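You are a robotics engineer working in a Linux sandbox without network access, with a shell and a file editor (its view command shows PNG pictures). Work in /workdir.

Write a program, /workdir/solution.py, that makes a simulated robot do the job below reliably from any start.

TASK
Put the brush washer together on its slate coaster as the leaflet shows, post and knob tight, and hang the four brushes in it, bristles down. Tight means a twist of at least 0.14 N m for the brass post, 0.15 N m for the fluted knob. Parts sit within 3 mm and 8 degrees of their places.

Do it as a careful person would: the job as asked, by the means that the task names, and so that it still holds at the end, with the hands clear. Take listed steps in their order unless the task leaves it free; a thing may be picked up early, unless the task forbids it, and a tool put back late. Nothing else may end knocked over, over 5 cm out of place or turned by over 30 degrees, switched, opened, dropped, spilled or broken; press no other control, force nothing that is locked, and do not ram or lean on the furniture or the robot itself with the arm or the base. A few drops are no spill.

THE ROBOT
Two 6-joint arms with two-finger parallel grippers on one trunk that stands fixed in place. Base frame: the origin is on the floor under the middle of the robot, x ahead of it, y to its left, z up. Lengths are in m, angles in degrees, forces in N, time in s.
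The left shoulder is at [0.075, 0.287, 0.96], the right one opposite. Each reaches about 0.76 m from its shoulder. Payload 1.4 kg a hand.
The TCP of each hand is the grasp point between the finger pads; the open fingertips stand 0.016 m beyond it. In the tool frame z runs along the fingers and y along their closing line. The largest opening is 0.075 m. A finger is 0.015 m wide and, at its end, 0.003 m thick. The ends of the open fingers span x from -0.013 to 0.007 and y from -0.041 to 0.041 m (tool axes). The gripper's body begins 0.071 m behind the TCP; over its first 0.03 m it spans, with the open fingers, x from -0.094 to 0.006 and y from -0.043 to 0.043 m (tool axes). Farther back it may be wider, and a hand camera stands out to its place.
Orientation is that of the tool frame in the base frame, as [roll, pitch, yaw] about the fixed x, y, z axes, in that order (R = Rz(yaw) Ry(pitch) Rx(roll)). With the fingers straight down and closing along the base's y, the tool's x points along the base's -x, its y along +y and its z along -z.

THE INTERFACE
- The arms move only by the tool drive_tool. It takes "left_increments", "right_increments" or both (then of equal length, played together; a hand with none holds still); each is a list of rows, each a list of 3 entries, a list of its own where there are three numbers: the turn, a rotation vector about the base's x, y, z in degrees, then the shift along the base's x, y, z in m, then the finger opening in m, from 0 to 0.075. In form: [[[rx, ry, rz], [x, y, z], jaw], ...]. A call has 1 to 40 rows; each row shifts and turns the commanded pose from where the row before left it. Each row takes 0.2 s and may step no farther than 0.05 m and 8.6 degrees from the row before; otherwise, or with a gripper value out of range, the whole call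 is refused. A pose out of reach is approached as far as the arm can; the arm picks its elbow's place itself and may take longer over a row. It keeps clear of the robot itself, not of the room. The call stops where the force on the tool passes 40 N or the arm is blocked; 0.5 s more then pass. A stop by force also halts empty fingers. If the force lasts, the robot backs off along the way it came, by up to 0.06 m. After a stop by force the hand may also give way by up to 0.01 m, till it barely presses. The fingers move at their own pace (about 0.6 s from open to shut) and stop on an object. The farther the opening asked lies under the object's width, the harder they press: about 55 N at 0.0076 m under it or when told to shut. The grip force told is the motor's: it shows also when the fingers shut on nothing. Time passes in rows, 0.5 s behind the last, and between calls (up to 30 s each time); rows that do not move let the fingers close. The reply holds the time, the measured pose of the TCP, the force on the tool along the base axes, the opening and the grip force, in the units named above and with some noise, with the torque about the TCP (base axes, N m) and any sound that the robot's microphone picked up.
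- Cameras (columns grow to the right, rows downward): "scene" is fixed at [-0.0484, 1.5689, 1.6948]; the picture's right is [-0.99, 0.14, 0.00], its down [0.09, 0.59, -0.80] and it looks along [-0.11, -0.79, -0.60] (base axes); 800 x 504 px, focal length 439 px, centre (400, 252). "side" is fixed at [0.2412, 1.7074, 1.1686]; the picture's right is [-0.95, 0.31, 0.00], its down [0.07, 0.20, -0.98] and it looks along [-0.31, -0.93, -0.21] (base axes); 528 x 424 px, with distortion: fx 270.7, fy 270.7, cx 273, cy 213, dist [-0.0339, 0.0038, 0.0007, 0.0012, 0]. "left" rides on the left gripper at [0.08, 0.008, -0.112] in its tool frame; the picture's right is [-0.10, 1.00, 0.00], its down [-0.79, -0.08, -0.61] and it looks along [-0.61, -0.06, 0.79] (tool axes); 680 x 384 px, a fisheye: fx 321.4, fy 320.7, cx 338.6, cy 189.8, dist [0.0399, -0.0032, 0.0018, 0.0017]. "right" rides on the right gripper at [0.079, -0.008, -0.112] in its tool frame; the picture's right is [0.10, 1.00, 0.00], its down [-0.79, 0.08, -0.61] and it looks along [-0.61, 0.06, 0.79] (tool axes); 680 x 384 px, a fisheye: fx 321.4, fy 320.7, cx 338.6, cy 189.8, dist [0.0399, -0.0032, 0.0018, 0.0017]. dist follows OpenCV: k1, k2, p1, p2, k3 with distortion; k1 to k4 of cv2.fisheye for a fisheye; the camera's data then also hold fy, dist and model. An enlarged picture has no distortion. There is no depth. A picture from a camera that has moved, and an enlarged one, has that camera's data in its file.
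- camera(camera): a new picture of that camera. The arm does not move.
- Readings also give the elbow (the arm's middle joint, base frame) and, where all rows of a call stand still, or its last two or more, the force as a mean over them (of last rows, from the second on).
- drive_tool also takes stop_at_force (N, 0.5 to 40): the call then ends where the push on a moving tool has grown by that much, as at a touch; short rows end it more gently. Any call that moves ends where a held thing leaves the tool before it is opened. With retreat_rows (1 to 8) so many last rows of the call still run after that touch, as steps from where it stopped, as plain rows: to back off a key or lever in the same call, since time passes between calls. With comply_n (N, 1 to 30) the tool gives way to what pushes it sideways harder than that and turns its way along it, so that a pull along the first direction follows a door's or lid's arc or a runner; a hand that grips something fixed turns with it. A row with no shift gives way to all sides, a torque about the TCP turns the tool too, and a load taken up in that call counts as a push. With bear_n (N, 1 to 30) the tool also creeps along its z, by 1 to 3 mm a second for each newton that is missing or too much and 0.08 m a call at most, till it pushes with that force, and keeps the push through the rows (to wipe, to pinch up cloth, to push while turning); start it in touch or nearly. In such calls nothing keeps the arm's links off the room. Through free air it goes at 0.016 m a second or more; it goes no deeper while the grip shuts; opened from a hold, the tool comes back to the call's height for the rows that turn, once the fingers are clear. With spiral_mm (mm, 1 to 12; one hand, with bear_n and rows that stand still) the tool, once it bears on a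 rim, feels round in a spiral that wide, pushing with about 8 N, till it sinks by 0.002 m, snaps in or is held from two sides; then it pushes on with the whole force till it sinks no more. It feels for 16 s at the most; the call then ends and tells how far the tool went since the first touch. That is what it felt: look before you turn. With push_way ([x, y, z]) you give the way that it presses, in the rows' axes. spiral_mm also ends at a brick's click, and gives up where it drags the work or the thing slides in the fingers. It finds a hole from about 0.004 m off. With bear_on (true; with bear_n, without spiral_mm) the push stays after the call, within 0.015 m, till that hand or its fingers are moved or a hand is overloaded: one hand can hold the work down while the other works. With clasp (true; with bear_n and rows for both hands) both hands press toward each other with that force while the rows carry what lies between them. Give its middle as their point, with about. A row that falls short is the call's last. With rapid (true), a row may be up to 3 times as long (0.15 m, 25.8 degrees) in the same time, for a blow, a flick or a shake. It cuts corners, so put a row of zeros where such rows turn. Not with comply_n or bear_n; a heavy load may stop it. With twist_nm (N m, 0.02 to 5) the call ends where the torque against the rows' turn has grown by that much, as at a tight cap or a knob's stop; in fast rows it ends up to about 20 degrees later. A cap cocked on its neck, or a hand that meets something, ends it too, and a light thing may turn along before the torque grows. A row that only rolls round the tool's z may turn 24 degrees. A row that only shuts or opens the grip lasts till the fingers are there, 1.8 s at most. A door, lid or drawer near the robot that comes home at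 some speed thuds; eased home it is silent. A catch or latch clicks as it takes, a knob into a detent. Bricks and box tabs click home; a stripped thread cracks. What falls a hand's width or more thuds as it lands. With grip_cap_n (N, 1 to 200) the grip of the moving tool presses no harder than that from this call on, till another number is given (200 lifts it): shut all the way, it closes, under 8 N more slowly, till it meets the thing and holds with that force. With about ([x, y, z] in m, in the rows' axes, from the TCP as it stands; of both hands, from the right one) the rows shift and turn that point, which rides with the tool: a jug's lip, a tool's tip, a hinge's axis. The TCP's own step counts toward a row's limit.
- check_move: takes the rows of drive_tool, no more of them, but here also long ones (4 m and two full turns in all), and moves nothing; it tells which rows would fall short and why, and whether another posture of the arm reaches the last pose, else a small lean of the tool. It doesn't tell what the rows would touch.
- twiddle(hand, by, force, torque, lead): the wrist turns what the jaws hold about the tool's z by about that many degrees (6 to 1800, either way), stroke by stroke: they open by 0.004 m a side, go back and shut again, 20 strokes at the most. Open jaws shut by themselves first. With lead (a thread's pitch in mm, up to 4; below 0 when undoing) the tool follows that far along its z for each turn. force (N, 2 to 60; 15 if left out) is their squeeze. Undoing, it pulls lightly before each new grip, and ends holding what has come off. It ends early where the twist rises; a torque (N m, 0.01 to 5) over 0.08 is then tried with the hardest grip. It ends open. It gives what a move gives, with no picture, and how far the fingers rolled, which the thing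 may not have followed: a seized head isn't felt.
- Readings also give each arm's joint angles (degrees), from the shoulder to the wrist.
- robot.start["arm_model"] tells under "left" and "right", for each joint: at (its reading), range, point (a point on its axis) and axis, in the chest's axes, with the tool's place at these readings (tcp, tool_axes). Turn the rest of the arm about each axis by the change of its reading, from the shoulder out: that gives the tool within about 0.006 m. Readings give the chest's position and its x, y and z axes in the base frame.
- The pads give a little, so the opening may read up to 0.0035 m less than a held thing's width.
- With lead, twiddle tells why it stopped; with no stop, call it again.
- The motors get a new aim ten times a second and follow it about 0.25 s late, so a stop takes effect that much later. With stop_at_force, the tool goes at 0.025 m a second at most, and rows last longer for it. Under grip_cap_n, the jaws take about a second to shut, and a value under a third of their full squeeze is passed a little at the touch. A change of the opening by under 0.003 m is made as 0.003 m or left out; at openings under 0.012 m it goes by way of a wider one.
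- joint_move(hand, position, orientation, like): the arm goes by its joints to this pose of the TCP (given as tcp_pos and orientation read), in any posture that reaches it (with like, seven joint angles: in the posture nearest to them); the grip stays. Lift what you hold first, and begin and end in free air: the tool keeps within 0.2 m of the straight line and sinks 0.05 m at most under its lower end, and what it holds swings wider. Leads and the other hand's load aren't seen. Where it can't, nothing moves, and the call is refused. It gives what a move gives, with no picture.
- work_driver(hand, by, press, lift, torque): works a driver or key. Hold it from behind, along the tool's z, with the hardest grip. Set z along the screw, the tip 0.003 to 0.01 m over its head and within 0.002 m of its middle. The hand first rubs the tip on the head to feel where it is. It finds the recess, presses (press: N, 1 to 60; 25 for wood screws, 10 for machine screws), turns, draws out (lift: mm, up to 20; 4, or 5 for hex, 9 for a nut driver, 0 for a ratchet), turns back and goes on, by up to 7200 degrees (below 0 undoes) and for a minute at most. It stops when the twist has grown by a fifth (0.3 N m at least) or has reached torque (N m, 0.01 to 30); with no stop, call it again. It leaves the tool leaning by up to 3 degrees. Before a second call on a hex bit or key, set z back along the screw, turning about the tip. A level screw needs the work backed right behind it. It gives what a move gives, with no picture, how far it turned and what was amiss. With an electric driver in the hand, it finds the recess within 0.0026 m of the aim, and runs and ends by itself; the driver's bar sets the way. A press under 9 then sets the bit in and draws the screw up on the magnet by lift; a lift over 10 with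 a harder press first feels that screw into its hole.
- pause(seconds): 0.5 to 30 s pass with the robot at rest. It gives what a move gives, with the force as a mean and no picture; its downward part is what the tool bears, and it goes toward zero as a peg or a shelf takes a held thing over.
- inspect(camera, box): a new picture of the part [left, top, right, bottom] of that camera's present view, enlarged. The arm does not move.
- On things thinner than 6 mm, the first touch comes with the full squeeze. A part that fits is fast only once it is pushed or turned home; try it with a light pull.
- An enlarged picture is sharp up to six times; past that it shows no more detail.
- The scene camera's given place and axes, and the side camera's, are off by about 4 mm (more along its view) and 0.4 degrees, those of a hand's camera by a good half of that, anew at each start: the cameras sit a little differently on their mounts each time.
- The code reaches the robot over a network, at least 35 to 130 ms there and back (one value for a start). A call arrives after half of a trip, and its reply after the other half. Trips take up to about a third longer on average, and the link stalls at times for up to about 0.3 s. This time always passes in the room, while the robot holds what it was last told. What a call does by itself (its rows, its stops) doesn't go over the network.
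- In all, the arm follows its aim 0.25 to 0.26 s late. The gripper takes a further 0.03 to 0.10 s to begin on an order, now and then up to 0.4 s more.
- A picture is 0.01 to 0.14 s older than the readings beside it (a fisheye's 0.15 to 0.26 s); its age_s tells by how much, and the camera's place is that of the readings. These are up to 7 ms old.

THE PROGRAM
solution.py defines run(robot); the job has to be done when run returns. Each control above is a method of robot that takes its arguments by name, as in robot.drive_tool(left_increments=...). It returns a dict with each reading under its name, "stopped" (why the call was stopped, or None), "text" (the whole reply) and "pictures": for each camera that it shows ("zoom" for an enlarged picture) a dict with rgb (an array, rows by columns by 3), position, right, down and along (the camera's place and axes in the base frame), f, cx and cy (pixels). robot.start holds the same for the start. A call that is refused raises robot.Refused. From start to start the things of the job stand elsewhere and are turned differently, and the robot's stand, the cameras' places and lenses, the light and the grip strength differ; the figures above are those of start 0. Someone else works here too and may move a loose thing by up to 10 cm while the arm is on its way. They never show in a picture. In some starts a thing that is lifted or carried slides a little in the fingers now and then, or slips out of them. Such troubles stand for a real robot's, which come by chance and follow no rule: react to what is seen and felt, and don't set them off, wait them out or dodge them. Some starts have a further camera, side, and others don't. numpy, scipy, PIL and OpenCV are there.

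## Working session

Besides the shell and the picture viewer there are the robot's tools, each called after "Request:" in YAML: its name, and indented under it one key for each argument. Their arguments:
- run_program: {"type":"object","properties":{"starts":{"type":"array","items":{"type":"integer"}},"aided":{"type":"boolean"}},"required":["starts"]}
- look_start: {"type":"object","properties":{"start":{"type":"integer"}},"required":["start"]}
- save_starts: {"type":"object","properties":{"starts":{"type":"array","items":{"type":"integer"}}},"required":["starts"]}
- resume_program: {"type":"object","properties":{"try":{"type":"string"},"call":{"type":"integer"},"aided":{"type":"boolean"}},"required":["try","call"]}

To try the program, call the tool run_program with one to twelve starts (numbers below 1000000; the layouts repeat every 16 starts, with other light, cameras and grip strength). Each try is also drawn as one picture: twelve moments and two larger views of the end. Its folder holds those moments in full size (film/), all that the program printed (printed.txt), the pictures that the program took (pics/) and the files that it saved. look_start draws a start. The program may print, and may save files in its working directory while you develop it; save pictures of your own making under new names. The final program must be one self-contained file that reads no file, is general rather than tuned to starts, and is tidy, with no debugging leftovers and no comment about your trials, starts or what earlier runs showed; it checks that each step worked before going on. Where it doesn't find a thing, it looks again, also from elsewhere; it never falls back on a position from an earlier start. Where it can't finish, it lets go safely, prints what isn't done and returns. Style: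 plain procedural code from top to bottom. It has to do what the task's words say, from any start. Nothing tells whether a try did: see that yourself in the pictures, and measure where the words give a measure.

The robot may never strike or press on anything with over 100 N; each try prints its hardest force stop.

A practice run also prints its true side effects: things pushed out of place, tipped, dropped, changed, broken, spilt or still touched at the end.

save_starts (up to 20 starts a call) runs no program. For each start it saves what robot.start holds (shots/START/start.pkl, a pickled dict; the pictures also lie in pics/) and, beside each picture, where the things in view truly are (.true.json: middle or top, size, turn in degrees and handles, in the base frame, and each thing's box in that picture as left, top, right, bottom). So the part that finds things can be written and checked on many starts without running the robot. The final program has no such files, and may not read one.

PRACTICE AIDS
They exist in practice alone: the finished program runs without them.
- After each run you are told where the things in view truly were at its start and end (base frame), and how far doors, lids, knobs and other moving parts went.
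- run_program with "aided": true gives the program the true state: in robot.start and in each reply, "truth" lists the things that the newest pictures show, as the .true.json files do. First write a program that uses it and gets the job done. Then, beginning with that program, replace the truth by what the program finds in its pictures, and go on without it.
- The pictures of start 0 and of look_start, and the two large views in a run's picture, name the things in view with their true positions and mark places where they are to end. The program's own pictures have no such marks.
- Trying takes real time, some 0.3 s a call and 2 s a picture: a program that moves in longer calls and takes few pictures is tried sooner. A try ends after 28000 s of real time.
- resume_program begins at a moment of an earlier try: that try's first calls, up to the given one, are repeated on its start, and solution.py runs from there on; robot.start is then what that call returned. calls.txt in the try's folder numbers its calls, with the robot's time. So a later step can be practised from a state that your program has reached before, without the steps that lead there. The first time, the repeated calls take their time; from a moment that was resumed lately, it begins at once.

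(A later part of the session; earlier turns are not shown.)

```bash
cd /workdir && sed -n 830,1320p solution.py
```

```text
BODY_BALLS = np.concatenate([
    beads([(x, y, -81) for x, y in ((-83, -33), (-83, 33), (-5, 33), (-5, -33), (-83, -33))], 17, 12),
    beads([(-44, 0, -100), (-44, 0, -172)], 19, 31), beads([(-5, 0, -123), (65, 0, -123)], 15, 9),
    [[-80, 0, -98, 18], [86, 0, -118, 24]]]) * MM
# Where it has the choice, a hand stays this side of x = NEAR, since the leaflet stands at the back of the table.
NEAR = 0.52
BAR_FRONT, BAR_FOOT, BAR_TOP, MAST_RADIUS = 0.163, 0.826, 0.892, 0.035


def moved_balls(T, balls):
    return np.column_stack([apply(T, balls[:, :3]), balls[:, 3]])


def hand_balls(T, jaw):
    finger = FINGER_BALLS + [0, jaw / 2, 0, 0]
    return moved_balls(T, np.concatenate([BODY_BALLS, finger, finger * [1, -1, 1, 1]]))


def link_balls(hand, T):
    """The upper arm with its foot, and the forearm with the wrist."""
    points, axes, _ = chain(hand, joints(hand, T))
    bend, motor = (points[2] + points[3]) / 2 + 0.02 * UP, points[4] + 0.065 * SIDE[hand] * axes[4]
    return (beads([points[0] - 0.06 * UP, points[1], points[2]], 0.04, 0.042),
            np.concatenate([beads([points[2], bend, points[3]], 0.04, 0.044),
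                            beads([points[3], motor, points[4]], 0.03, 0.037)]))


def thing_balls(name, T):
    balls = []
    for x, y, _, r, foot, top in shape_of(name)["tubes"]:
        if r > 8:
            a = np.linspace(0, 2 * np.pi, int(r / 2) + 4)
            balls += [np.column_stack([x + r * np.cos(a), y + r * np.sin(a), z + 0 * a, 0 * a]) for z in (foot, top)]
        else:
            balls.append(beads([(x, y, foot), (x, y, top)], 8, r))
    return moved_balls(T, np.concatenate(balls) * MM)


def gap_between(a, b):
    return float((np.linalg.norm(a[:, None, :3] - b[:, :3], axis=2) - a[:, 3:] - b[:, 3]).min())


def gap_to_thing(balls, name, T):
    if np.linalg.norm(balls[:, :3] - T[:3, 3], axis=1).min() > 0.25:
        return 0.1
    p = apply(inv(T), balls[:, :3])
    x, y, inner, outer, foot, top = (np.array(shape_of(name)["tubes"]) * MM).T[:, :, None]
    r = np.hypot(p[:, 0] - x, p[:, 1] - y)
    across = np.maximum(r - outer, np.where(inner > 0.02, inner - r, -1))
    along = np.maximum(foot - p[:, 2], p[:, 2] - top)
    gap = np.hypot(np.maximum(across, 0), np.maximum(along, 0)) + np.minimum(np.maximum(across, along), 0)
    return float((gap - balls[:, 3]).min())


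def surroundings(hand, without=(), other_arm=True):
    """What a hand has to keep clear of: the poses of the parts and the balls of the other arm."""
    other = OTHER[hand]
    things = {name: pose(name) for name, thing in THINGS.items() if kind(name) in SHAPES
              and (name == "coaster" or not thing["lost"]) and name not in (*without, S[hand]["holds"])}
    arm = np.concatenate([hand_balls(pose(other), 0.075)[::3], moved_balls(pose(other), BODY_BALLS),
                          *link_balls(other, pose(other))])
    return {"things": things, "arm": arm if other_arm else None}


def gap_to_trunk(balls):
    """The gap to the bar that carries the arms, and to the mast on it."""
    bar = np.max([balls[:, 0] - BAR_FRONT, balls[:, 2] - BAR_TOP, BAR_FOOT - balls[:, 2]], axis=0)
    return float((np.minimum(bar, np.hypot(balls[:, 0], balls[:, 1]) - MAST_RADIUS) - balls[:, 3]).min())


def clearance(hand, T, jaw, room, load=None):
    """The least gap that the hand at T and its load (balls) leave to anything, and to poses where it got stuck."""
    balls, (upper, fore) = hand_balls(T, jaw), link_balls(hand, T)
    body, as_read = balls[:len(BODY_BALLS)], chain(hand, posture(hand, T))[2] @ inv(T)
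    gaps = [gap_between(balls, upper) - 0.005, gap_between(body[-1:], fore), gap_to_trunk(moved_balls(as_read, balls))]
    gaps += [max(norm((T - B)[:3, 3]), norm((T - B)[:3, :3]) / 20) - 0.02 for B in S[hand]["barred"]]
    balls = np.concatenate([balls, fore] + ([] if load is None else [moved_balls(T, load)]))
    gaps += [(balls[:, 2] - balls[:, 3]).min() - TABLE, gap_to_trunk(balls)]
    gaps += [gap_to_thing(balls, name, at) for name, at in room["things"].items()]
    if room["arm"] is not None:
        gaps.append(gap_between(np.concatenate([body, balls[len(body)::6], fore]), room["arm"]) - 0.02)
    return min(gaps)


def load_of(hand):
    name = S[hand]["holds"]
    return thing_balls(name, inv(pose(hand)) @ pose(name)) if name else None


# ---------------------------------------------------------------- moving

STICTION = vec(0.35, 0.7, 0.5, 0.6, 0.5, 0.5)


def tool_reading(reply, hand):
    roll, pitch, yaw = reply[hand + "_orientation"]
    return frame(rz(yaw) @ ry(pitch) @ rx(roll), reply[hand + "_tcp_pos"])


def take_reply(reply):
    S["reply"] = reply
    for hand in SIDE:
        note_reading(hand, tool_reading(reply, hand))
        S[hand]["width"] = max(0.0, reply[hand + "_gripper_width"])
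    return reply


def in_steps(hand, poses, step, turn):
    """The poses with as many more between them as a row's limits, and a nearly stretched arm, call for."""
    fine = poses[:1]
    stretch = [1 / np.sin(np.radians(np.clip(joints(hand, T)[2] - FOREARM_RISE, 12, 90))) for T in poses]
    for A, B, change in zip(poses, poses[1:], np.diff(stretch)):
        spin = np.degrees(norm(rotvec(B[:3, :3] @ A[:3, :3].T)))
        count = int(np.ceil(max(1, norm(B[:3, 3] - A[:3, 3]) / step, spin / turn, abs(change) / 0.12)))
        fine += [between(A, B, (i + 1) / count) for i in range(count)]
    return fine


def drive(hand, poses, jaw=None, rest=0, step=0.04, turn=8.4, **options):
    """Sends the commanded pose (as it reads) through poses, and then lets it rest for some rows."""
    arm = S[hand]
    arm["jaw"] = arm["jaw"] if jaw is None else float(np.clip(jaw, 0, 0.075))
    poses = in_steps(hand, [arm["aim"]] + poses, step, turn)
    poses += poses[-1:] * rest
    rows = [[np.degrees(rotvec(B[:3, :3] @ A[:3, :3].T)).tolist(), (B - A)[:3, 3].tolist(), arm["jaw"]]
            for A, B in zip(poses, poses[1:])]
    for first in range(0, len(rows), 40):
        reply = take_reply(S["robot"].drive_tool(**{hand + "_increments": rows[first:first + 40]}, **options))
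        arm["aim"] = poses[min(first + 40, len(rows))]
        short = re.search(r"as far as the arm can: row (\d+)", reply["text"])
        if reply["stopped"]:
            for side in SIDE:
                S[side]["aim"] = S[side]["read"]
            if "left the tool" not in reply["stopped"]:
                arm["barred"].append(pose(hand))
            raise Trouble(reply["stopped"])
        if short:
            row = first + int(short[1])
            arm["barred"].append(true_tool(hand, poses[row])[0])
            arm["aim"] = between(poses[row - 1], poses[row], 0.5)
            if norm((arm["aim"] - arm["read"])[:3, 3]) < 0.03:
                arm["aim"] = arm["read"]
            raise Trouble("a pose was out of reach of the %s arm" % hand)


def bent(hand, read, change):
    """A pose (as it reads) after the joints have turned on by some degrees."""
    q = joints(hand, read)
    return chain(hand, q + change)[2] @ inv(chain(hand, q)[2]) @ read


def trim(hand):
    """In free air: takes any lag beyond the joints' friction for an offset, which later moves then make up for."""
    arm = S[hand]
    lag = joints(hand, arm["aim"]) - joints(hand, arm["read"])
    arm["aim"] = bent(hand, arm["read"], np.clip(lag, -STICTION, STICTION))


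def set_jaw(hand, jaw):
    drive(hand, [], jaw, rest=1)


def move(hand, T, step=0.02):
    """Goes straight to a true pose, or as near it as the joints' ranges allow."""
    read = reading_for(hand, T)
    q = joints(hand, read)
    allowed = np.clip(q, LOW + [2, 2, 24, 2, 2, 2], HIGH - 2)
    drive(hand, [read if (allowed == q).all() else chain(hand, allowed)[2]], step=step)


def nudge(hand, way, spin, point=None, step=0.005):
    """Shifts the command by way and turns it by spin about a point."""
    aim = S[hand]["aim"]
    lever = np.zeros(3) if point is None else pose(hand)[:3, 3] - point
    drive(hand, [frame(rot(spin) @ aim[:3, :3], aim[:3, 3] + way + np.cross(spin, lever))], step=step)


def settle(hand, T, within, tries=5, height=1.0):
    """Makes up for the joints' friction till the tool is at T; gives how far off it stays."""
    for turn in range(tries + 1):
        now = pose(hand)
        way, spin = (T - now)[:3, 3], rotvec(T[:3, :3] @ now[:3, :3].T)
        done = norm(way * [1, 1, 1 / height]) < within and norm(spin) < np.radians(1.2)
        if done or turn == tries or norm(S[hand]["aim"][:3, 3] - S[hand]["read"][:3, 3]) > 0.02:
            return norm(way)
        nudge(hand, way, spin * (norm(spin) > np.radians(0.6)))


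def by_joints(hand, stops):
    """Poses along straight lines in joint space through the stops."""
    poses, foot = [], S[hand]["mounting"]
    for A, B in zip(stops, stops[1:]):
        a, b = joints(hand, inv(foot) @ A), joints(hand, inv(foot) @ B)
        count = int(max(norm(B[:3, 3] - A[:3, 3]) / 0.028, abs(b - a).max() / 6.5,
                        np.degrees(norm(rotvec(B[:3, :3] @ A[:3, :3].T))) / 7)) + 1
        poses += [foot @ chain(hand, a + (b - a) * (i + 1) / count)[2] for i in range(count)]
    return poses


def raised(hand, T, height):
    """The pose at least so high, and drawn in as far as the arm's reach needs."""
    for back in np.arange(0, 0.2, 0.015):
        way = max(0, height - T[2, 3]) * UP - back * rz(azimuth(hand, T[:3, 3]))[:, 0]
        if slack(hand, shift(*way) @ T) > min(5, slack(hand, T) - 1):
            return shift(*way) @ T
    return T


def detours(hand, start, goal):
    """Stops on the way: none, then ever higher ones, then ones beside the goal, then ones ever farther aside."""
    yield []
    for z in np.arange(min(start[2, 3], goal[2, 3]) + 0.02, 1.15, 0.025):
        yield [raised(hand, start, z), raised(hand, goal, z)]
    for distance, turn in itertools.product((0.08, 0.14), range(0, 360, 30)):
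        beside = shift(*rz(turn) @ vec(distance, 0, 0.02)) @ goal
        if slack(hand, beside) > 4:
            yield [raised(hand, start, beside[2, 3]), beside]
    first, last = raised(hand, start, 0.93), raised(hand, goal, 0.93)
    a, b = joints(hand, first), joints(hand, last)
    for aside in np.random.default_rng(0).normal(size=(400, 6)) * np.linspace(8, 40, 400)[:, None]:
        way = [chain(hand, a + (b - a) * t + aside)[2] for t in (0.25, 0.75)]
        if all(slack(hand, T) > 4 and T[2, 3] > 0.9 and T[0, 3] < NEAR and T[2, 2] < 0 for T in way):
            yield [first, *way, last]


def route(hand, goal, jaw, margin=0.02):
    """The simplest way to the goal that keeps the margin, or failing that the clearest one; None if there is none."""
    start, room, load = pose(hand), surroundings(hand), load_of(hand)
    ends = [(T, clearance(hand, T, jaw, room, load)) for T in (start, goal)]
    best = -0.6 * margin, None
    for way in detours(hand, start, goal):
        poses, worst = by_joints(hand, [start] + way + [goal]), 1
        for T in poses[::3] + poses[1::3] + poses[2::3]:
            wanted = min([margin] + [gap - 0.002 + 0.15 * norm(T[:3, 3] - end[:3, 3]) for end, gap in ends])
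            worst = min(worst, clearance(hand, T, jaw, room, load) - wanted)
            if worst < best[0]:
                break
        if worst >= 0:
            return poses
        best = max(best, (worst, poses), key=cost)
    return best[1]


def park_pose(hand):
    return frame(attitude(45 * SIDE[hand], 20), vec(0.3, 0.53 * SIDE[hand], 1.0))


def park(hand):
    travel(hand, [park_pose(hand)], may_park=False)


def travel(hand, goals, jaw=None, may_park=True):
    """Takes the hand through free air to the first of some true poses that it can get to; the other arm makes way."""
    width = S[hand]["width"] if jaw is None else max(jaw, S[hand]["width"])
    for goal in goals:
        arm_only = dict(surroundings(hand), things={})
        if may_park and any(
                clearance(hand, T, width, arm_only) < min(0.03, clearance(hand, T, width, dict(arm_only, arm=None)))
                for T in by_joints(hand, [pose(hand), goal])[::-2]):
            park(OTHER[hand])
        poses = route(hand, goal, width)
        if poses:
            drive(hand, [reading_for(hand, T) for T in poses], jaw, rest=1, step=0.05)
            return trim(hand)
    raise Trouble("no clear way for the %s arm" % hand)


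def if_possible(step, *arguments):
    """Does a step that the job can go on without; tells whether it worked."""
    try:
        step(*arguments)
        return True
    except (Trouble, S["robot"].Refused) as trouble:
        print("%s: %s" % (step.__name__.replace("_", " "), trouble))
        return False


def begin(robot):
    S.clear()
    THINGS.clear()
    S.update(robot=robot, x=np.zeros(0), P=np.zeros((0, 0)), bare=0, aside=0 * UP)
    for hand, side in SIDE.items():
        read, pic = tool_reading(robot.start, hand), robot.start["pictures"][hand]
        S[hand] = {"states": new_states(ARM_SPREAD), "read": read, "aim": read, "jaw": 0.075, "holds": None,
                   "barred": [], "lens": {key: value for key, value in pic.items() if key != "rgb"},
                   "mount": inv(read) @ camera_pose(pic)}
        along = unit([-0.609, -0.0597 * side, 0.791])
        down = unit(np.cross(along, [-0.0975 * side, 0.9952, 0]))
        mount = frame(np.stack([np.cross(down, along), down, along], 1), [0.0795, 0.0077 * side, -0.1121])
        put("camera " + hand, hand, mount, spread(0.2, [1.5, 1.5, 3.2]))
        put("fingers " + hand, hand, np.eye(4), np.zeros(6))
    anchor_room()
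    take_reply(robot.start)


# ---------------------------------------------------------------- finding things

LOOKOUTS = [vec(x, y * side, TABLE) for x, y in ((0.42, 0.1), (0.42, 0.4), (0.27, 0.1), (0.56, 0.2), (0.27, 0.4),
                                                 (0.54, 0.45)) for side in (1, -1)]
CELL = 0.003
GRID = np.stack(np.meshgrid(np.arange(0.1, 0.9, CELL), np.arange(-0.8, 0.8, CELL), [TABLE]), -1)[:, :, 0]
# How a part's colour differs from the table's (log red over green, log green over blue) and by how much that varies,
# then in mm the radius of its patch of colour and the height of that patch along its axis.
LOOKS = {"coaster": (-0.17, -0.22, 0.13, 66, 20), "pot": (-0.15, -0.22, 0.15, 48, 50),
         "sieve": (-0.12, -0.2, 0.13, 38, 9), "holder": (0.73, -0.13, 0.3, 32, 8), "post": (0.17, 0.66, 0.3, 16, 40),
         "brush": (-0.44, -0.64, 0.3, 12, 116), "knob": (-0.1, -0.21, 0.13, 14, 10)}


def views(hand, point, slant, room):
    """Poses over the near part of the table from which a hand's camera sees a point over the fingertips, best first."""
    options, tilts = [], slant + vec(-30, -15, 0, 15)
    for turn, tilt, distance in itertools.product(range(-90, 91, 15), tilts, (0.26, 0.32, 0.38, 0.46)):
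        R = attitude(azimuth(hand, point) + turn, tilt)
        eye = point - distance * R @ ry(-22)[:, 2]
        T = frame(R, eye - R @ THINGS["camera " + hand]["at"][:3, 3])
        if T[2, 3] > 0.9 and T[0, 3] < NEAR and slack(hand, T) > 6 and clearance(hand, T, 0.075, room) > 0.03:
            blocked = max(0, 0.04 - gap_between(beads([eye, point], 0.02), room["arm"]))
            options.append((distance / 0.1 + blocked / 0.008 + (turn / 60) ** 2 + ((tilt - slant) / 20) ** 2, T))
    return sorted(options, key=cost)


def watch(point, slant):
    """Points the camera of a free hand at a point; gives that hand, or None."""
    for hand in sorted(SIDE, key=lambda side: -SIDE[side] * point[1]):
        options = [] if S[hand]["holds"] else views(hand, point, slant, surroundings(hand))
        if options and if_possible(travel, hand, [T for _, T in options[:4]], 0.075):
            return hand


def likeness(tint, colour, vague):
    return np.exp(-(((tint - colour) / vague) ** 2).sum(2) ** 2)


def table_map(hand, pic):
    """The picture's colours laid out on the table, less the table's own, and where nothing known hides it."""
    points = apply(inv(pose("camera " + hand)), GRID)
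    u = pixels(pic, points)
    seen = inside(pic, u, 8) & (np.linalg.norm(points, axis=2) < 0.6)
    seen[seen] = unhidden(points[seen], {name: Z for name, Z in scene_from(hand).items() if name != "block"}, -4)
    tint = -np.diff(sample(pic["log"], u), axis=2)
    middle = seen & (abs(GRID[..., 0] - 0.42) < 0.14) & (abs(GRID[..., 1]) < 0.55)
    return tint - np.median(tint[middle] if middle.sum() > 500 else tint.reshape(-1, 2), axis=0), seen


def patches(tint, seen, name):
    """Points of the table behind patches that look like a part, each with its long way, likeliest first."""
    def share(image, inner, outer):
        steps = np.arange(-int(outer * MM / CELL), int(outer * MM / CELL) + 1) * CELL / MM
        r = np.hypot(steps, steps[:, None])
        ring = (r >= inner) & (r <= outer)
        total, weight = (cv2.filter2D(v.astype(np.float32), -1, ring / ring.sum()) for v in (image, seen))
        return total / np.maximum(weight, 0.6)

    *colour, vague, radius, _ = LOOKS[kind(name)]
    own = likeness(tint, colour, vague) * seen + 1e-9
    merit = share(own, 0, radius) * share(likeness(tint, 0, 0.14) * seen, radius + 8, radius + 25)
    least = max(0.15, 0.6 * merit.max())
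    for _ in range(4):
        point = GRID[np.unravel_index(merit.argmax(), merit.shape)]
        if merit.max() < least:
            break
        near = np.linalg.norm(GRID - point, axis=2) < radius * MM + 0.018
        way = heading(np.linalg.eigh(np.cov(GRID[near].T, aweights=own[near]))[1][:, -1])
        if kind(name) in ("post", "brush"):
            near = (abs((GRID - point) @ rz(way)) < [0.08, 0.018, 1]).all(2)
            point = np.average(GRID[near], 0, own[near])
        merit[near] = 0
        yield point, way


def rests(name, way, fallen):
    """The ways in which a part may rest: how it is turned, the height of its foot and its doubt in mm, how unlikely."""
    def lying(rise):
        return [rz(way + turn) @ ry(90 - rise) for turn in (0, 180)]

    def leaning(tilt):
        return [rz(turn) @ ry(tilt) for turn in range(0, 360, 30)]

    upright = [rz(turn) for turn in range(0, SYMMETRY.get(name, 1), 15)]
    usual = {"brush": (lying(0), 15, 5, 0), "post": (upright, 5, 3, 0)}.get(kind(name), (upright, 0, 0.15, 0))
    propped = [(leaning(15), 11, 6, 0.15), (leaning(28), 20, 6, 0.15)]
    odd = {"pot": propped, "sieve": propped, "knob": [([rx(180)], 17, 0.15, 0.08), (leaning(90), 13, 0.15, 0.08)],
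           "post": [(lying(0), 7.5, 0.7, 0.02), (upright, 24, 1, 0.02), (lying(-20), 34, 6, 0.05),
                    (lying(17), 8, 6, 0.05), (lying(45), 14, 6, 0.08), (lying(68), 14, 6, 0.08)]}
    return [(R, *rest) for turns, *rest in [usual] + odd.get(name, []) * fallen for R in turns]


def suppose(hand, name, point, way, R, foot, doubt):
    """Takes a part to rest where the camera sees it in front of a point of the table."""
    eye, middle = pose("camera " + hand)[:3, 3], R[:, 2] * LOOKS[kind(name)][4] * MM
    point = point + (eye - point) * (foot * MM + middle[2]) / (eye[2] - TABLE)
    put(name, None, frame(R, point - middle), spread(0, 0))
    loosen(name, spread(0, [50, 50, 0]), frame())
    pin(skew(unit(apply(inv(pose(name)), eye))) @ relative([name], "camera " + hand)[1][3:], MM)
    turn = 6 * (name in SYMMETRY or abs(R[2, 2]) < 0.5)
    place = [10, 2, doubt] if kind(name) in ("post", "brush") else [4 + doubt / 2, 4 + doubt / 2, doubt]
    loosen(name, spread([0.7 * doubt, 0.7 * doubt, turn], place), frame(rz(way), point))
    if name == "post" and foot == 5:
        put("block", name, shift(z=-0.006), spread(0, 0))
        attach("block", None)


def discover(hand, pic, name, shown, fallen):
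    """Looks all over a picture for a part whose place isn't known, and tries each likely patch in a close-up."""
    def merit(rest, picture):
        recall(before)
        suppose(hand, name, point, way, *rest[:3])
        scene = scene_from(hand)
        whole = len(visible_outline(name, {name: scene[name]}, outline_step(picture, scene[name]))[0])
        if len(edges_in(picture, name, scene)[0]) < max(25, shown * whole):
            return 0
        return best_fit(hand, picture, [name], 1)["merit"] - rest[3]

    before = remembered()
    for point, way in patches(*table_map(hand, pic), name):
        options = rests(name, way, fallen)
        if merit(max(options, key=lambda rest: merit(rest, pic)), pic) > 0.33:
            zoom = close_up(hand, name)
            rest = max(options, key=lambda rest: merit(rest, zoom))
            merit(rest, zoom)
            if best_fit(hand, zoom, [name])["match"][name] > 0.65 + rest[3] and measure(hand, zoom, [name]):
                return
    recall(before)


def search(names, first=()):
    """Looks from one place after another, always at the points first, till all these parts are found."""
    for count, (slant, point) in enumerate(itertools.product((0, 25, 45), [*first, *LOOKOUTS])):
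        if count >= len(first) and all(map(known, names)):
            return
        hand = watch(point, slant)
        if hand:
            pic = take_picture(hand)
            measure(hand, pic, ["fingers " + hand], 1)
            measure(hand, pic, [name for name in ["coaster"] + STEPS if known(name) and not THINGS[name]["on"]], 1)
            tint, seen = table_map(hand, pic)
            S["bare"] = S["bare"] + seen * (likeness(tint, 0, 0.2) - 0.5)
            for name in names:
                if not known(name):
                    fallen = slant > 0 or "resting" in THINGS.get(name, {})
                    discover(hand, pic, name, 0.8 - slant / 80 - 0.3 * (name == "coaster"), fallen)
    if not all(map(known, names)):
        raise Defeat("could not find the " + ", the ".join(name for name in names if not known(name)))


def cells(points):
    return (points[:, :2] - GRID[0, 0, :2]) / CELL


def area_round(names, margin):
    """Which cells of the table's map lie between some things, or within a margin (mm) of them."""
    corners = cells(np.concatenate([extent(name, pose(name), margin) for name in names]))
    return cv2.fillConvexPoly(np.zeros(GRID.shape[:2], np.uint8), cv2.convexHull(corners.astype(np.int32)), 1) > 0


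def free_table():
    """Where things can be put down.

    The floor and the brushes' rest may have the table's colour, so only the table between the parts is relied on.
    """
    parts = ["coaster"] + STEPS
    corners = np.concatenate([extent(name, pose(name), 15) for name in parts])
    amid = ((GRID > corners.min(0)) & (GRID < corners.max(0)))[..., :2].all(2)
    bare = np.any([S["bare"] > 0] + [area_round([name], 25) for name in parts], axis=0)
    return amid & bare & ~area_round(BRUSHES, 20)


def survey():
    """Measures each camera against its own fingers, and finds all parts."""
    for hand in filter(None, [watch(point, 0) for point in LOOKOUTS[:2]]):
        measure(hand, take_picture(hand), ["fingers " + hand])
        measure(hand, take_picture(hand, apply(pose(hand), [(0, 0.045, 0.01), (0, -0.045, 0.01)])), ["fingers " + hand])
    search(["coaster", "pot", "sieve", "holder", "post", *BRUSHES, "knob"], LOOKOUTS[:4])
    S["table"] = free_table()


# ---------------------------------------------------------------- planning how to carry a part

# Per part, in mm: its width in the grip, the fingers' play round it, how far beyond the TCP its axis lies,
# and the height of that point (of the holder and the knob: of the fingertips).
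GRIP = {"pot": (8, 24, 4, 46), "sieve": (18, 20, 6, 32), "post": (16, 22, 4, 40), "holder": (22, 22, 8, 12),
        "knob": (26, 22, 8, 2.5), "brush": (11.5, 16, 7, 134)}
# What it sits on, and in mm: at what height, at what height it first meets it, and at what height it is let go.
SEAT = {"pot": ("coaster", 16, 23, 16), "sieve": ("pot", 4, 56, 4), "post": ("pot", 44, 55, 49),
        "holder": ("post", 52, 85, 52), "knob": ("post", 74, 85, 81), "brush": ("holder", -66, 10, -61)}
# What is measured together with it.
LANDMARKS = {"pot": ["coaster"], "sieve": ["pot", "coaster"], "post": ["pot", "coaster"], "holder": ["post", "pot"],
             "knob": ["pot", "coaster"], "brush": ["holder", "pot"]}


def opening(name):
```

```bash
cd /workdir && sed -n 1320,1960p solution.py | cut -c1-130 | head -330
```

```text
def opening(name):
    width, play = GRIP[kind(name)][:2]
    return (width + play) * MM


def grip_height(name):
    return GRIP[kind(name)][3] + THINGS[name].get("higher", 0)


def grasp(name, lean, spin):
    """The tool's pose in a part's frame, its fingers leaning so far from the part's axis."""
    depth, height = GRIP[kind(name)][2], grip_height(name)
    if kind(name) in ("holder", "knob"):
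        height += (16 - depth) * np.cos(np.radians(lean)) + 6 * abs(np.sin(np.radians(lean)))
    return frame(attitude(spin, lean), (0, 0, height * MM)) @ shift(z=-depth * MM)


def off_table(name, T):
    """The tool's pose, raised a little if the fingertips would touch the table."""
    corners = apply(T, [(x, y * (opening(name) / 2 + 0.003), 0.016) for x in (0.006, -0.007) for y in (-1, 1)])
    return shift(z=float(np.clip(TABLE + 1.2 * MM - corners[:, 2].min(), 0, 0.01))) @ T


def grip_pose(name, at, lean, spin):
    return off_table(name, at @ grasp(name, lean, spin))


def seat(name, lift=0.0):
    """Where a part belongs, or that far above."""
    on, height = SEAT[kind(name)][:2]
    x, y = RINGS[THINGS[name]["ring"]] if kind(name) == "brush" else (0, 0)
    return shift(*S["aside"]) @ pose(on) @ shift(x * MM, y * MM, height * MM + lift)


def entry(name):
    return (SEAT[kind(name)][2] - SEAT[kind(name)][1]) * MM


def release(name):
    return (SEAT[kind(name)][3] - SEAT[kind(name)][1]) * MM


def withdrawn(T):
    return shift(z=0.02) @ T @ shift(z=-0.03)


def cost_of(hand, poses, jaw, room):
    """How awkward it is to pass through these poses; infinite where it can't be done."""
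    free = gap = 1e3
    for T in poses:
        free = min(free, slack(hand, T))
        if free < 3:
            return np.inf
    for T in poses:
        gap = min(gap, clearance(hand, T, jaw, room))
        if gap < 0.001:
            return np.inf
    q = joints(hand, poses[0])
    narrow = max(0, 16 - free) / 6 + max(0, 7 - free) / 2 + max(0, 12 - gap / MM) / 6 + max(0, 4 - gap / MM) / 2
    return narrow + (q[5] / 80) ** 2 + ((q[4] - 90) / 50) ** 2


def leans(name, at, backward=False):
    """By how much the fingers may lean from a part's axis; backward too, if it is only to be put down again."""
    if at[2, 2] > 0.7 and kind(name) != "brush":
        return range(-40 if backward else 10, 65, 5)
    forward = range(20 if at[2, 2] > 0.3 else 55, 130, 5)
    return [*forward, 130, 140, *range(-125, -50, 10)] if backward else forward


def best_take(hand, name, at, lean, room):
    """The cost and the spin of the best way to take a part that is at a pose."""
    options = [(np.inf, 0)]
    level = heading(at[2, :2] * -1)
    for spin in range(30, 390, 60) if name == "post" and at[2, 2] > 0.7 else level + np.arange(0, 360, 15):
        T = grip_pose(name, at, lean, spin)
        if T[2, 2] < -0.4 and abs(T[2, 1]) < 0.3:
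            poses = [T, T @ shift(z=-0.03), T @ shift(z=-0.06), shift(z=0.04) @ T]
            options.append((cost_of(hand, poses, opening(name), room) + (T[2, 1] / 0.25) ** 2, spin))
    return min(options)


def ways_in(hand, name, G, room, step=15):
    """The ways to put in a part that is held at G, best first: each with its cost and the pose above the place."""
    options = []
    for yaw in range(0, 360, step):
        T = frame(rz(yaw - heading(G[:3, 1])), seat(name, release(name))[:3, 3]) @ G
        poses = [T, shift(z=entry(name) - release(name) + 0.02) @ T, withdrawn(T)]
        options.append((cost_of(hand, poses, (GRIP[kind(name)][0] + 10) * MM, room), poses[1]))
    return sorted(options, key=cost)


def give_cost(hand, name, lean, room):
    return cost(ways_in(hand, name, grasp(name, lean, 0), room)[0])


def lean_cost(name, lean):
    return ((lean - (65 if kind(name) == "brush" else 20)) / 25) ** 2


def give_costs(name):
    rooms = {hand: surroundings(hand, [name], other_arm=False) for hand in SIDE}
    return {(hand, lean): give_cost(hand, name, lean, rooms[hand]) + lean_cost(name, lean)
            for hand in SIDE for lean in leans(name, pose(name))}


def plan_carry(name, at, gives):
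    """The cost, hand, lean and spin of the best way to carry a part from a pose to its place."""
    best = np.inf, None, None, None
    for (hand, lean), give in sorted(gives.items(), key=lambda item: item[1]):
        if give < best[0]:
            take, spin = best_take(hand, name, at, lean, surroundings(hand, [name], other_arm=False))
            best = min(best, (take + give, hand, lean, spin), key=cost)
    return best


def levelled(at):
    """How a part is turned once it stands straight or lies flat."""
    return swing(at[:3, 2], at[:3, 2] * (UP if abs(at[2, 2]) > 0.7 else [1, 1, 0])) @ at[:3, :3]


def on_table(name, R, x, y):
    """The pose of a part that rests on the table, turned so, with its grip over a point."""
    at = frame(R, vec(x, y, 0) - R[:, 2] * grip_height(name) * MM)
    return shift(z=TABLE - extent(name, at)[:, 2].min()) @ at


def free_spots(hand, name, R, G):
    """Places on the table where a hand can put down a part that it holds at G, best first, with their costs."""
    room, now, spots = surroundings(hand, [name], other_arm=False), pose(name), []
    bare = cv2.distanceTransform(S["table"].astype(np.uint8), cv2.DIST_L2, 3) * CELL
    for x, y, turn in itertools.product(np.arange(0.27, NEAR, 0.04), np.arange(-0.52, 0.53, 0.04), range(0, 360, 30)):
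        at = on_table(name, rz(turn) @ R, x, y)
        T = at @ G
        if apply(T, -HAND)[0] < NEAR and slack(hand, T) > 8 and slack(hand, shift(z=0.04) @ T) > 8:
            balls = thing_balls(name, at)
            gap = min([sample(bare, cells(balls)[None]).min()]
                      + [gap_to_thing(balls, *item) for item in room["things"].items()])
            if gap > 0.02:
                q = joints(hand, T)
                spots.append((max(0, 0.05 - gap) / 0.02 + norm((at - now)[:2, 3]) / 0.4 + (q[5] / 90) ** 2, at))
    return sorted(spots, key=cost)


def plan_relay(name, gives):
    """The cost, hand, lean and spin for taking a part, and where to put it down for a better grip."""
    best = np.inf, None, None, None, None
    for hand in SIDE:
        room = surroundings(hand, [name], other_arm=False)
        takes = {lean: best_take(hand, name, pose(name), lean, room) for lean in leans(name, pose(name), True)}
        lean = min(takes, key=lambda lean: cost(takes[lean]) + max(0, 10 - lean) / 25)
        take, spin = takes[lean]
        if take < best[0]:
            G = inv(pose(name)) @ grip_pose(name, pose(name), lean, spin)
            spots = free_spots(hand, name, levelled(pose(name)), G)
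            few = dict(sorted(gives.items(), key=lambda item: item[1])[:6])
            for total, at in spots[::len(spots) // 60 + 1]:
                total += take + cost_of(hand, [off_table(name, at @ G)], opening(name), room)
                if total + min(few.values()) < best[0]:
                    best = min(best, (total + plan_carry(name, at, few)[0], hand, lean, spin, at), key=cost)
    return best


# ---------------------------------------------------------------- taking and putting down

def in_hand(hand, name):
    """Takes a part to be gripped, and so to lie midway between the pads."""
    THINGS[name]["resting"] = levelled(pose(name))
    attach(name, hand)
    at = THINGS[name]["at"]
    point = apply(at, inv(at)[2, 3] * UP)
    at = shift(y=-point[1]) @ turn_about(point, swing(at[:3, 2], at[:3, 2] * [1, 0, 1])) @ at
    if name == "post":
        at = at @ frame(rz(wrap(heading(at[1]) - 30 * (S[hand]["width"] > 0.0163), 60)))
    put(name, hand, at, np.zeros(6))
    loosen(name, spread([0.5, 1.5, 0.5], [1.2, 0.3, 1.2]), pose(hand))
    S[hand]["holds"] = name


def gripping(hand, name):
    return -5 < S[hand]["width"] / MM - GRIP[kind(name)][0] < 3


def check_hold(hand, name):
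    """Measures how a part sits in the fingers, where it may have slid."""
    if not (gripping(hand, name) and look_widely(hand, name, (SLIDE, 3 * SLIDE, spread(7, 4)), pose(hand))):
        raise Trouble("the %s is not in the hand as it should be" % name)


def confirm(hand, name):
    """Makes sure that a part is still where it was, or near there."""
    allowances = spread([0, 0, 1], [0.5, 0.5, 0]), spread([2, 2, 6], [8, 8, 2])
    if not look_widely(hand, name, allowances, frame(p=pose(name)[:3, 3])):
        THINGS[name]["lost"] = True
        raise Trouble("the %s is not where it was" % name)


def lift_clear(hand, name, height):
    """Raises a held part by so much, or as far as it takes to get it off the washer."""
    sideways, upward, _ = miss(name)
    move(hand, shift(z=max(height, (entry(name) - upward + 0.02) * (sideways < 0.07))) @ pose(hand), step=0.012)


def pick(hand, name, lean, spin):
    travel(hand, [grip_pose(name, pose(name), lean, spin) @ shift(z=-0.06)], opening(name))
    confirm(hand, name)
    T = grip_pose(name, pose(name), lean, spin)
    if slack(hand, T) < 0 or clearance(hand, T, opening(name), surroundings(hand, [name])) < -0.003:
        raise Trouble("the %s can't be taken as planned" % name)
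    move(hand, T @ shift(z=-0.014))
    confirm(hand, name)
    if settle(hand, grip_pose(name, pose(name), lean, spin), 1.2 * MM) > 0.006:
        THINGS[name]["lost"] = True
        raise Trouble("the fingers can't get round the " + name)
    set_jaw(hand, 0)
    if not gripping(hand, name):
        set_jaw(hand, opening(name))
        THINGS[name]["lost"] = True
        raise Trouble("the fingers missed the " + name)
    in_hand(hand, name)
    lift_clear(hand, name, 0.04)
    check_hold(hand, name)


def let_go(hand, name):
    S[hand]["holds"] = None
    attach(name, None)
    set_jaw(hand, (GRIP[kind(name)][0] + 10) * MM)
    move(hand, withdrawn(pose(hand)))


def set_down(hand, name, at):
    """Puts a held part on the table."""
    def over(height):
        return off_table(name, shift(z=height) @ at @ inv(pose(name)) @ pose(hand))

    travel(hand, [over(0.035)])
    loosen(name, SLIDE, pose(hand))
    look(hand, name)
    move(hand, over(0.015))
    for height in (0.004, 0, -0.002):
        nudge(hand, (over(height) - pose(hand))[:3, 3], rotvec(over(0)[:3, :3] @ pose(hand)[:3, :3].T), step=0.002)
    drive(hand, [], (GRIP[kind(name)][0] + 4) * MM, rest=6)
    let_go(hand, name)
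    put(name, None, on_table(name, levelled(at), *apply(pose(name), grip_height(name) * MM * UP)[:2]), spread(2.5, 3))
    confirm(hand, name)


def put_aside(hand, name):
    """Puts a held part on a free spot of the table, resting as it did before."""
    spots = free_spots(hand, name, THINGS[name]["resting"], inv(pose(name)) @ pose(hand))
    if not spots:
        raise Trouble("no room to put the %s down" % name)
    set_down(hand, name, spots[0][1])


def fetch(name):
    """Takes a part in a grip that will do for putting it in its place, by way of the table if need be."""
    for _ in range(3):
        gives = give_costs(name)
        direct = plan_carry(name, pose(name), gives)
        relay = plan_relay(name, gives) if cost(direct) > 4 else direct
        if cost(min(direct, relay, key=cost)) == np.inf:
            break
        if cost(direct) <= cost(relay):
            return pick(direct[1], name, *direct[2:])
        pick(relay[1], name, *relay[2:4])
        set_down(relay[1], name, relay[4])
    THINGS[name]["lost"] = True
    raise Trouble("no way to carry the " + name)


# ---------------------------------------------------------------- putting parts together

def miss(name):
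    """How far a part is from its place: sideways (a brush at its collar), upward and in degrees."""
    off = inv(seat(name)) @ pose(name)
    collar = np.clip(0.071 - off[2, 3], 0, 0.071) * (kind(name) == "brush")
    return norm(apply(off, collar * UP)[:2]), off[2, 3], angle(off[:3, 2], UP)


def look_at_joint(eye, name):
    """Measures a part together with what it goes on; tells whether both were seen."""
    below, held = LANDMARKS[kind(name)], THINGS[name]["on"] in SIDE
    if held:
        loosen(name, 0.1 * SLIDE, pose(THINGS[name]["on"]))
    pic = take_picture(eye, np.concatenate([extent(part, pose(part), 3) for part in (name, below[below[0] == "post"])]))
    seen = measure_parts(eye, pic, [name] + below)
    if held and list(seen) == [name]:
        THINGS["coaster"]["lost"] = True
    return name in seen and len(seen) > 1 and ("holder" in seen or name not in BRUSHES)


def look_at_held(eye, name):
    if not look_at_joint(eye, name):
        raise Trouble("the %s is not to be seen together with its place" % name)


def side_views(eye, name):
    """Poses from which a free hand sees the tip of a held brush and its ring: those across the best, and the best."""
    ring, room, options = seat(name, entry(name))[:3, 3], surroundings(eye), []
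    room["arm"] = np.concatenate([room["arm"], room["arm"] - [0, 0, 0.09, 0]])
    points = np.array([ring + rz(a) @ vec(0.007, 0, z) for a in range(0, 360, 45) for z in (0, 0.002, 0.04)])
    for awkward, T in views(eye, ring, 45, room):
        view = inv(T @ THINGS["camera " + eye]["at"])
        scene = {other: view @ pose(other) for other in STEPS + ["fingers " + OTHER[eye]] if other != name}
        options.append((awkward + 8 * (1 - unhidden(apply(view, points), scene, 0.3).mean()), T,
                        unit((ring - inv(view)[:3, 3]) * [1, 1, 0])))
    if not options:
        raise Trouble("the other hand has no view of the ring")
    best = sorted(options, key=cost)
    across = sorted(options, key=lambda option: cost(option) + 8 * (option[2] @ best[0][2]) ** 2)
    return across, best


def step_to(hand, name, lift):
    """Moves a held part upright over its place, to so far above it."""
    now, goal = pose(name), seat(name, lift)
    spin = rotvec(swing(now[:3, 2], goal[:3, 2]))
    nudge(hand, (goal - now)[:3, 3], spin * (norm(spin) > np.radians(0.5)), now[:3, 3])


def line_up(hand, eye, name):
    """Brings a held part to just over where it enters."""
    within = (1.5 if kind(name) in ("brush", "pot") else 0.9) * MM
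    for lifts in ((0.012, 0.008), (0.005, 0.003), (0.002,), (0.002,), (0.002,), ()):
        look_at_held(eye, name)
        if len(lifts) < 2 and miss(name)[0] < within:
            return
        for lift in lifts:
```

```bash
cd /workdir && sed -n 1650,1960p solution.py
```

```text
            step_to(hand, name, entry(name) + lift)


def lower_to(hand, eye, name, lift):
    """Lets a held part down, pressing only lightly; tells whether it got there."""
    for _ in range(3):
        step_to(hand, name, lift)
        if miss(name)[1] < lift + 0.0015:
            break
    loosen("pot" if name != "pot" else "coaster", spread(0, [0.3, 0.3, 0]))
    look_at_held(eye, name)
    return miss(name)[1] < lift + (0.005 if lift > release(name) + 0.005 and lift < entry(name) - 0.008 else 0.0028)


def insert(hand, eye, name):
    """Lines a part up and lets it down into its place; tells whether it went in.

    A picture tells distance least well, so where the part meets an edge, it is tried a little farther and nearer.
    """
    first, last = entry(name) - 0.0045, release(name) - 0.001
    lifts = np.linspace(first, last, 1 + int(np.ceil((first - last - 0.001) / 0.025)))
    sight = unit((pose(name) - pose("camera " + eye))[:3, 3] * [1, 1, 0])
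    try:
        for farther in (0, 0, 1, -1, 2, -2, 0):
            S["aside"] = farther * (0.6 if eye == hand else 3) * MM * sight
            line_up(hand, eye, name)
            hover = S[hand]["aim"]
            if all(lower_to(hand, eye, name, lift) and miss(name)[0] < 0.004 for lift in lifts):
                return True
            drive(hand, [shift(z=0.012) @ hover], step=0.012)
        return False
    finally:
        S["aside"] = 0 * UP


def take_as_seated(name, most=0.0):
    """Takes a part to be in its place, or on its thread at most so far above."""
    on, lift = SEAT[kind(name)][0], float(np.clip(miss(name)[1], 0, most))
    turn = heading((inv(pose(on)) @ pose(name))[:3, 0])
    play = {"pot": 0.8, "sieve": 0.4, "holder": 0.4, "brush": 1.0}.get(kind(name), 0.1)
    put(name, on, inv(pose(on)) @ seat(name, lift) @ frame(rz(turn)),
        spread([0.2, 0.2, 2 * (name in SYMMETRY)], [play, play, 0.2 + lift / MM / 4]))


def check_seat(eye, name):
    """Tells whether a part that was let go sits in its place; if not, it counts as loose or as lost."""
    before, top = pose(name), release(name) * (name in THREADED)
    take_as_seated(name, top)
    loosen(name, spread([1.5, 1.5, 0], [1, 1, 1.5]), seat(name, 0.071 * (kind(name) == "brush")))
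    THINGS[name]["lost"] = False
    seen = look_at_joint(eye, name)
    sideways, upward, tilt = miss(name)
    play = 2.5 if name in BRUSHES else 1
    if seen and sideways < 0.0025 * play and upward < top + 0.0028 and tilt < 2.2 * play:
        take_as_seated(name, top)
        return True
    put(name, None, pose(name) if seen else before, spread(3, 3))
    THINGS[name]["lost"] = not seen
    return False


def put_in(hand, name):
    """Puts a held part in its place, or on its thread."""
    options = ways_in(hand, name, inv(pose(name)) @ pose(hand), surroundings(hand, [name], other_arm=False), 5)
    if cost(options[0]) == np.inf:
        put_aside(hand, name)
        raise Trouble("the %s could not be put in with that grip" % name)
    travel(hand, [over for awkward, over in options[:12:3] if awkward < np.inf])
    check_hold(hand, name)
    eye = OTHER[hand] if kind(name) == "brush" else hand
    for options in side_views(eye, name) if eye != hand else []:
        travel(eye, [option[1] for option in options[:5]], 0.075, may_park=False)
        look_at_held(eye, name)
        step_to(hand, name, entry(name) + 0.015)
    if not insert(hand, eye, name):
        put_aside(hand, name)
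        raise Trouble("the %s does not go in" % name)
    let_go(hand, name)
    if not check_seat(eye, name):
        THINGS[name]["lost"] = True
        raise Trouble("the %s does not sit in its place" % name)


def choose_ring(name):
    """Gives a brush the free ring that would be hardest to get at once the others are taken."""
    taken = [THINGS[other]["ring"] for other in BRUSHES if THINGS[other]["on"] == "holder"]
    hand = min(SIDE, key=lambda side: norm(pose(name)[:3, 3] - arm_base(side)))
    room, places, hardness = surroundings(hand, [name], other_arm=False), {}, {}
    for ring in set(range(4)) - set(taken):
        THINGS[name]["ring"] = ring
        places[ring] = seat(name)
    for ring in places:
        THINGS[name]["ring"] = ring
        things = {**room["things"], **{"brush in %d" % other: at for other, at in places.items() if other != ring}}
        hardness[ring] = sum(min(9, give_cost(hand, name, lean, dict(room, things=things))) for lean in (65, 85))
    THINGS[name]["ring"] = max(hardness, key=hardness.get)


# ---------------------------------------------------------------- screwing

THREADED = ("post", "knob")
PITCH = 1.25 * MM
GIVE = vec(0.72, 0.8, 0.9, 6.1, 6.1, 5.9)
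LIGHT, FIRM = 2.5, 19.0


def wrench(name, lean, yaw):
    """The tool's pose for turning a part that stands on its thread."""
    return frame(p=pose(name)[:3, 3] - 3 * MM * (name == "knob") * UP) @ grasp(name, lean, yaw)


def turning_jaw(name):
    return (GRIP[name][0] + 15) * MM


def pressing(hand, T, push):
    """The command that makes the soft joints (GIVE: degrees per N m) push straight down with the tool at T."""
    read = reading_for(hand, T)
    points, axes, nominal = chain(hand, joints(hand, read))
    return bent(hand, read, GIVE * (np.cross(apply(nominal, 0.005 * UP) - points, -push * UP) * axes).sum(1))


def can_turn(hand, name, T, push, room):
    if slack(hand, T) < 6 or clearance(hand, T, turning_jaw(name), room) < 0.004:
        return False
    command = pressing(hand, T, push)
    return slack(hand, command) > 6 and gap_to_trunk(hand_balls(command, 0.03)) > 0.003


def plan_strokes(name, push, span):
    """The hand, the part, the lean, and the headings (up to span apart) between which it can be turned."""
    options = []
    for hand, lean in itertools.product(SIDE, (0, 10, 20, 30, 40)):
        room = surroundings(hand, [name], other_arm=False)
        middle = azimuth(hand, pose(name)[:3, 3])
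        yaws = np.array([yaw for yaw in middle + np.arange(-100, 101, 10)
                         if can_turn(hand, name, wrench(name, lean, yaw), push, room)])
        run = max(np.split(yaws, np.flatnonzero(np.diff(yaws) > 11) + 1), key=len)
        if len(run) > 4:
            width = min(span, run[-1] - run[0])
            centre = np.clip(middle, run[0] + width / 2, run[-1] - width / 2)
            near = norm((pose(hand) - pose(name))[:3, 3]) < 0.12
            free = slack(hand, withdrawn(wrench(name, lean, centre)))
            if free > 5:
                options.append((abs(lean - 12) + 3 * max(0, 20 - free) - width / 2 - 8 * near,
                                hand, name, lean, centre - width / 2, centre + width / 2))
    if not options:
        raise Trouble("no way to turn the " + name)
    return min(options)[1:]


def yaw_of(hand):
    return heading(pose(hand)[:3, 1]) - 90


def sweep(hand, name, lean, start, end, step, push=0.0, **options):
    """Swings the hand round the part's axis."""
    yaws = np.linspace(start, end, int(abs(end - start) / step) + 2)[1:]
    drive(hand, [pressing(hand, wrench(name, lean, yaw), push) for yaw in yaws], turn=step + 0.3, step=0.05, **options)


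def look_at_thread(hand, name):
    if not look_at_joint(hand, name):
        THINGS[name]["lost"] = True
        raise Trouble("the %s is not to be seen on its thread" % name)


def approach_thread(hand, name, lean, low, high):
    travel(hand, [withdrawn(wrench(name, lean, (low + high) / 2))], turning_jaw(name))
    look_at_thread(hand, name)
    move(hand, wrench(name, lean, (low + high) / 2))


def leave_thread(hand, name, lean, low, high):
    sweep(hand, name, lean, low, (low + high) / 2, 8)
    move(hand, withdrawn(pose(hand)))


def stroke(hand, name, lean, low, high, push):
    """Grips the part near the heading high and turns it toward low; gives the turn and the twist that was felt."""
    spare = (high - heading(pose(name)[:3, 0]) + 38) % 60 - 8
    start = high - (spare if name == "post" and high - spare - low > 40 else 0)
    sweep(hand, name, lean, start + wrap(yaw_of(hand) - start + 90) - 90, start, 20, rapid=True, rest=1)
    look_at_thread(hand, name)
    trim(hand)
    settle(hand, wrench(name, lean, start), 1.3 * MM, height=2, tries=3)
    set_jaw(hand, 0)
    yaw, twists = start, []
    try:
        if not gripping(hand, name):
            raise Trouble("the fingers missed the " + name)
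        ramp = [push] if push == LIGHT else np.linspace(push / 4, push, 4)
        drive(hand, [pressing(hand, wrench(name, lean, start), part) for part in ramp], step=0.012)
        for end in np.linspace(start, low, 2 if push == LIGHT else 6)[1:]:
            sweep(hand, name, lean, yaw, end, 8 if push == LIGHT else 5, push)
            yaw = end
            twists.append(S["reply"][hand + "_wrist_torque"][2])
    finally:
        if push > LIGHT:
            drive(hand, [pressing(hand, wrench(name, lean, yaw), push * k / 4) for k in (3, 2, 1, 0)], step=0.012)
        set_jaw(hand, turning_jaw(name))
    turn = (start - yaw_of(hand) + 30) % 360 - 30
    sunk = min(max(miss(name)[1], 0), turn / 360 * PITCH)
    THINGS[name]["at"] = THINGS[name]["at"] @ frame(rz(-turn), (0, 0, -sunk))
    loosen(name, spread([0, 0, 4 * (name == "post")], [0, 0, 0.25]))
    loosen("pot", spread([0.05, 0.05, 0], [0.5, 0.5, 0.02]))
    loosen("coaster", spread(0, [0.3, 0.3, 0]))
    return turn, float(np.mean(twists[-3:]))


def screw_home(name):
    """Runs a part down its thread, then tightens it while pressing the pot into the coaster so that it holds."""
    plan = plan_strokes(name, LIGHT, 190)
    approach_thread(*plan)
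    left = (miss(name)[1] / PITCH + 0.1) * 360
    while left > 0 or miss(name)[1] > 0.5 * MM:
        if left < -3 * 360:
            raise Trouble("the %s does not go down its thread" % name)
        left -= max(20, stroke(*plan, LIGHT)[0])
    firm_plan = plan_strokes(name, FIRM, 130)
    if firm_plan[:3] != plan[:3]:
        leave_thread(*plan)
        approach_thread(*firm_plan)
    if not any(stroke(*firm_plan, FIRM)[1] > 0.3 for _ in range(6)):
        raise Trouble("the %s does not get tight" % name)
    leave_thread(*firm_plan)
    look_at_thread(firm_plan[0], name)
    if miss(name)[1] > 0.0015:
        raise Trouble("the %s is tight before it is down" % name)
    take_as_seated(name)
    if name == "knob":
        measure_turn(firm_plan[0], close_up(firm_plan[0], "holder"), "holder")


# ---------------------------------------------------------------- the job

def back_away(hand):
    """After a mishap: draws a hand clear, and notes if its part has slipped out."""
    name = S[hand]["holds"]
    drive(hand, [], rest=3)
    if name and gripping(hand, name):
        return lift_clear(hand, name, 0.02 * (pose(hand)[2, 3] < 0.9))
    if name:
        S[hand]["holds"] = None
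        attach(name, None)
        THINGS[name]["lost"] = True
    if pose(hand)[2, 3] < 0.95:
        move(hand, raised(hand, withdrawn(pose(hand)), 0.88))


def seen_on_rim(eye, name):
    """Looks for a flat part on top of the rim that it should be inside."""
    put(name, None, seat(name, entry(name)), np.zeros(6))
    allowances = spread([3, 3, 0], [8, 8, 2]), spread([6, 6, 0], [18, 18, 4])
    THINGS[name]["lost"] = not look_widely(eye, name, allowances, seat(name), 0.72)
    return known(name)


def find_again(name):
    """Looks for a lost part on the washer if it was lost near there, and then on the table."""
    last = pose(name)[:3, 3] * [1, 1, 0] + TABLE * UP
    near = name != "coaster" and "resting" in THINGS[name] and norm((last - pose("coaster")[:3, 3])[:2]) < 0.12
    for slant in (30, 50) if near else ():
        eye = watch(seat(name)[:3, 3], slant)
        if eye and (check_seat(eye, name) or known(name) or name in ("pot", "sieve") and seen_on_rim(eye, name)):
            return
    search([name], [last])


def install(name):
    """Sees one part into its place, taking up the work again from where a mishap left it."""
    for attempt in range(10):
        try:
            for hand in SIDE if attempt else []:
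                if_possible(back_away, hand)
                if S[hand]["holds"] and attempt % 2 == 0:
                    put_aside(hand, S[hand]["holds"])
            for part in ("coaster", name):
                if THINGS[part]["lost"]:
                    find_again(part)
            if THINGS[name]["on"] is None:
                if name in BRUSHES:
                    THINGS[name]["higher"] = (0, 0, -16, 14, -30)[attempt % 5]
                    choose_ring(name)
                fetch(name)
            if THINGS[name]["on"] in SIDE:
                put_in(THINGS[name]["on"], name)
            if name in THREADED:
                screw_home(name)
            return
        except (Trouble, S["robot"].Refused) as trouble:
            print("%s: %s" % (name, trouble))
    raise Defeat("gave up on the " + name)


def run(robot):
    begin(robot)
    left = list(STEPS)
    try:
        survey()
        while left:
            install(left[0])
            left.pop(0)
        print("The brush washer is together and the four brushes hang in it.")
    except (Defeat, Trouble, robot.Refused) as trouble:
        print("Stopped: %s. Not done: %s." % (trouble, ", ".join(left)))
    for hand in SIDE:
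        if S[hand]["holds"]:
            if_possible(put_aside, hand, S[hand]["holds"])
        if_possible(park, hand)
```

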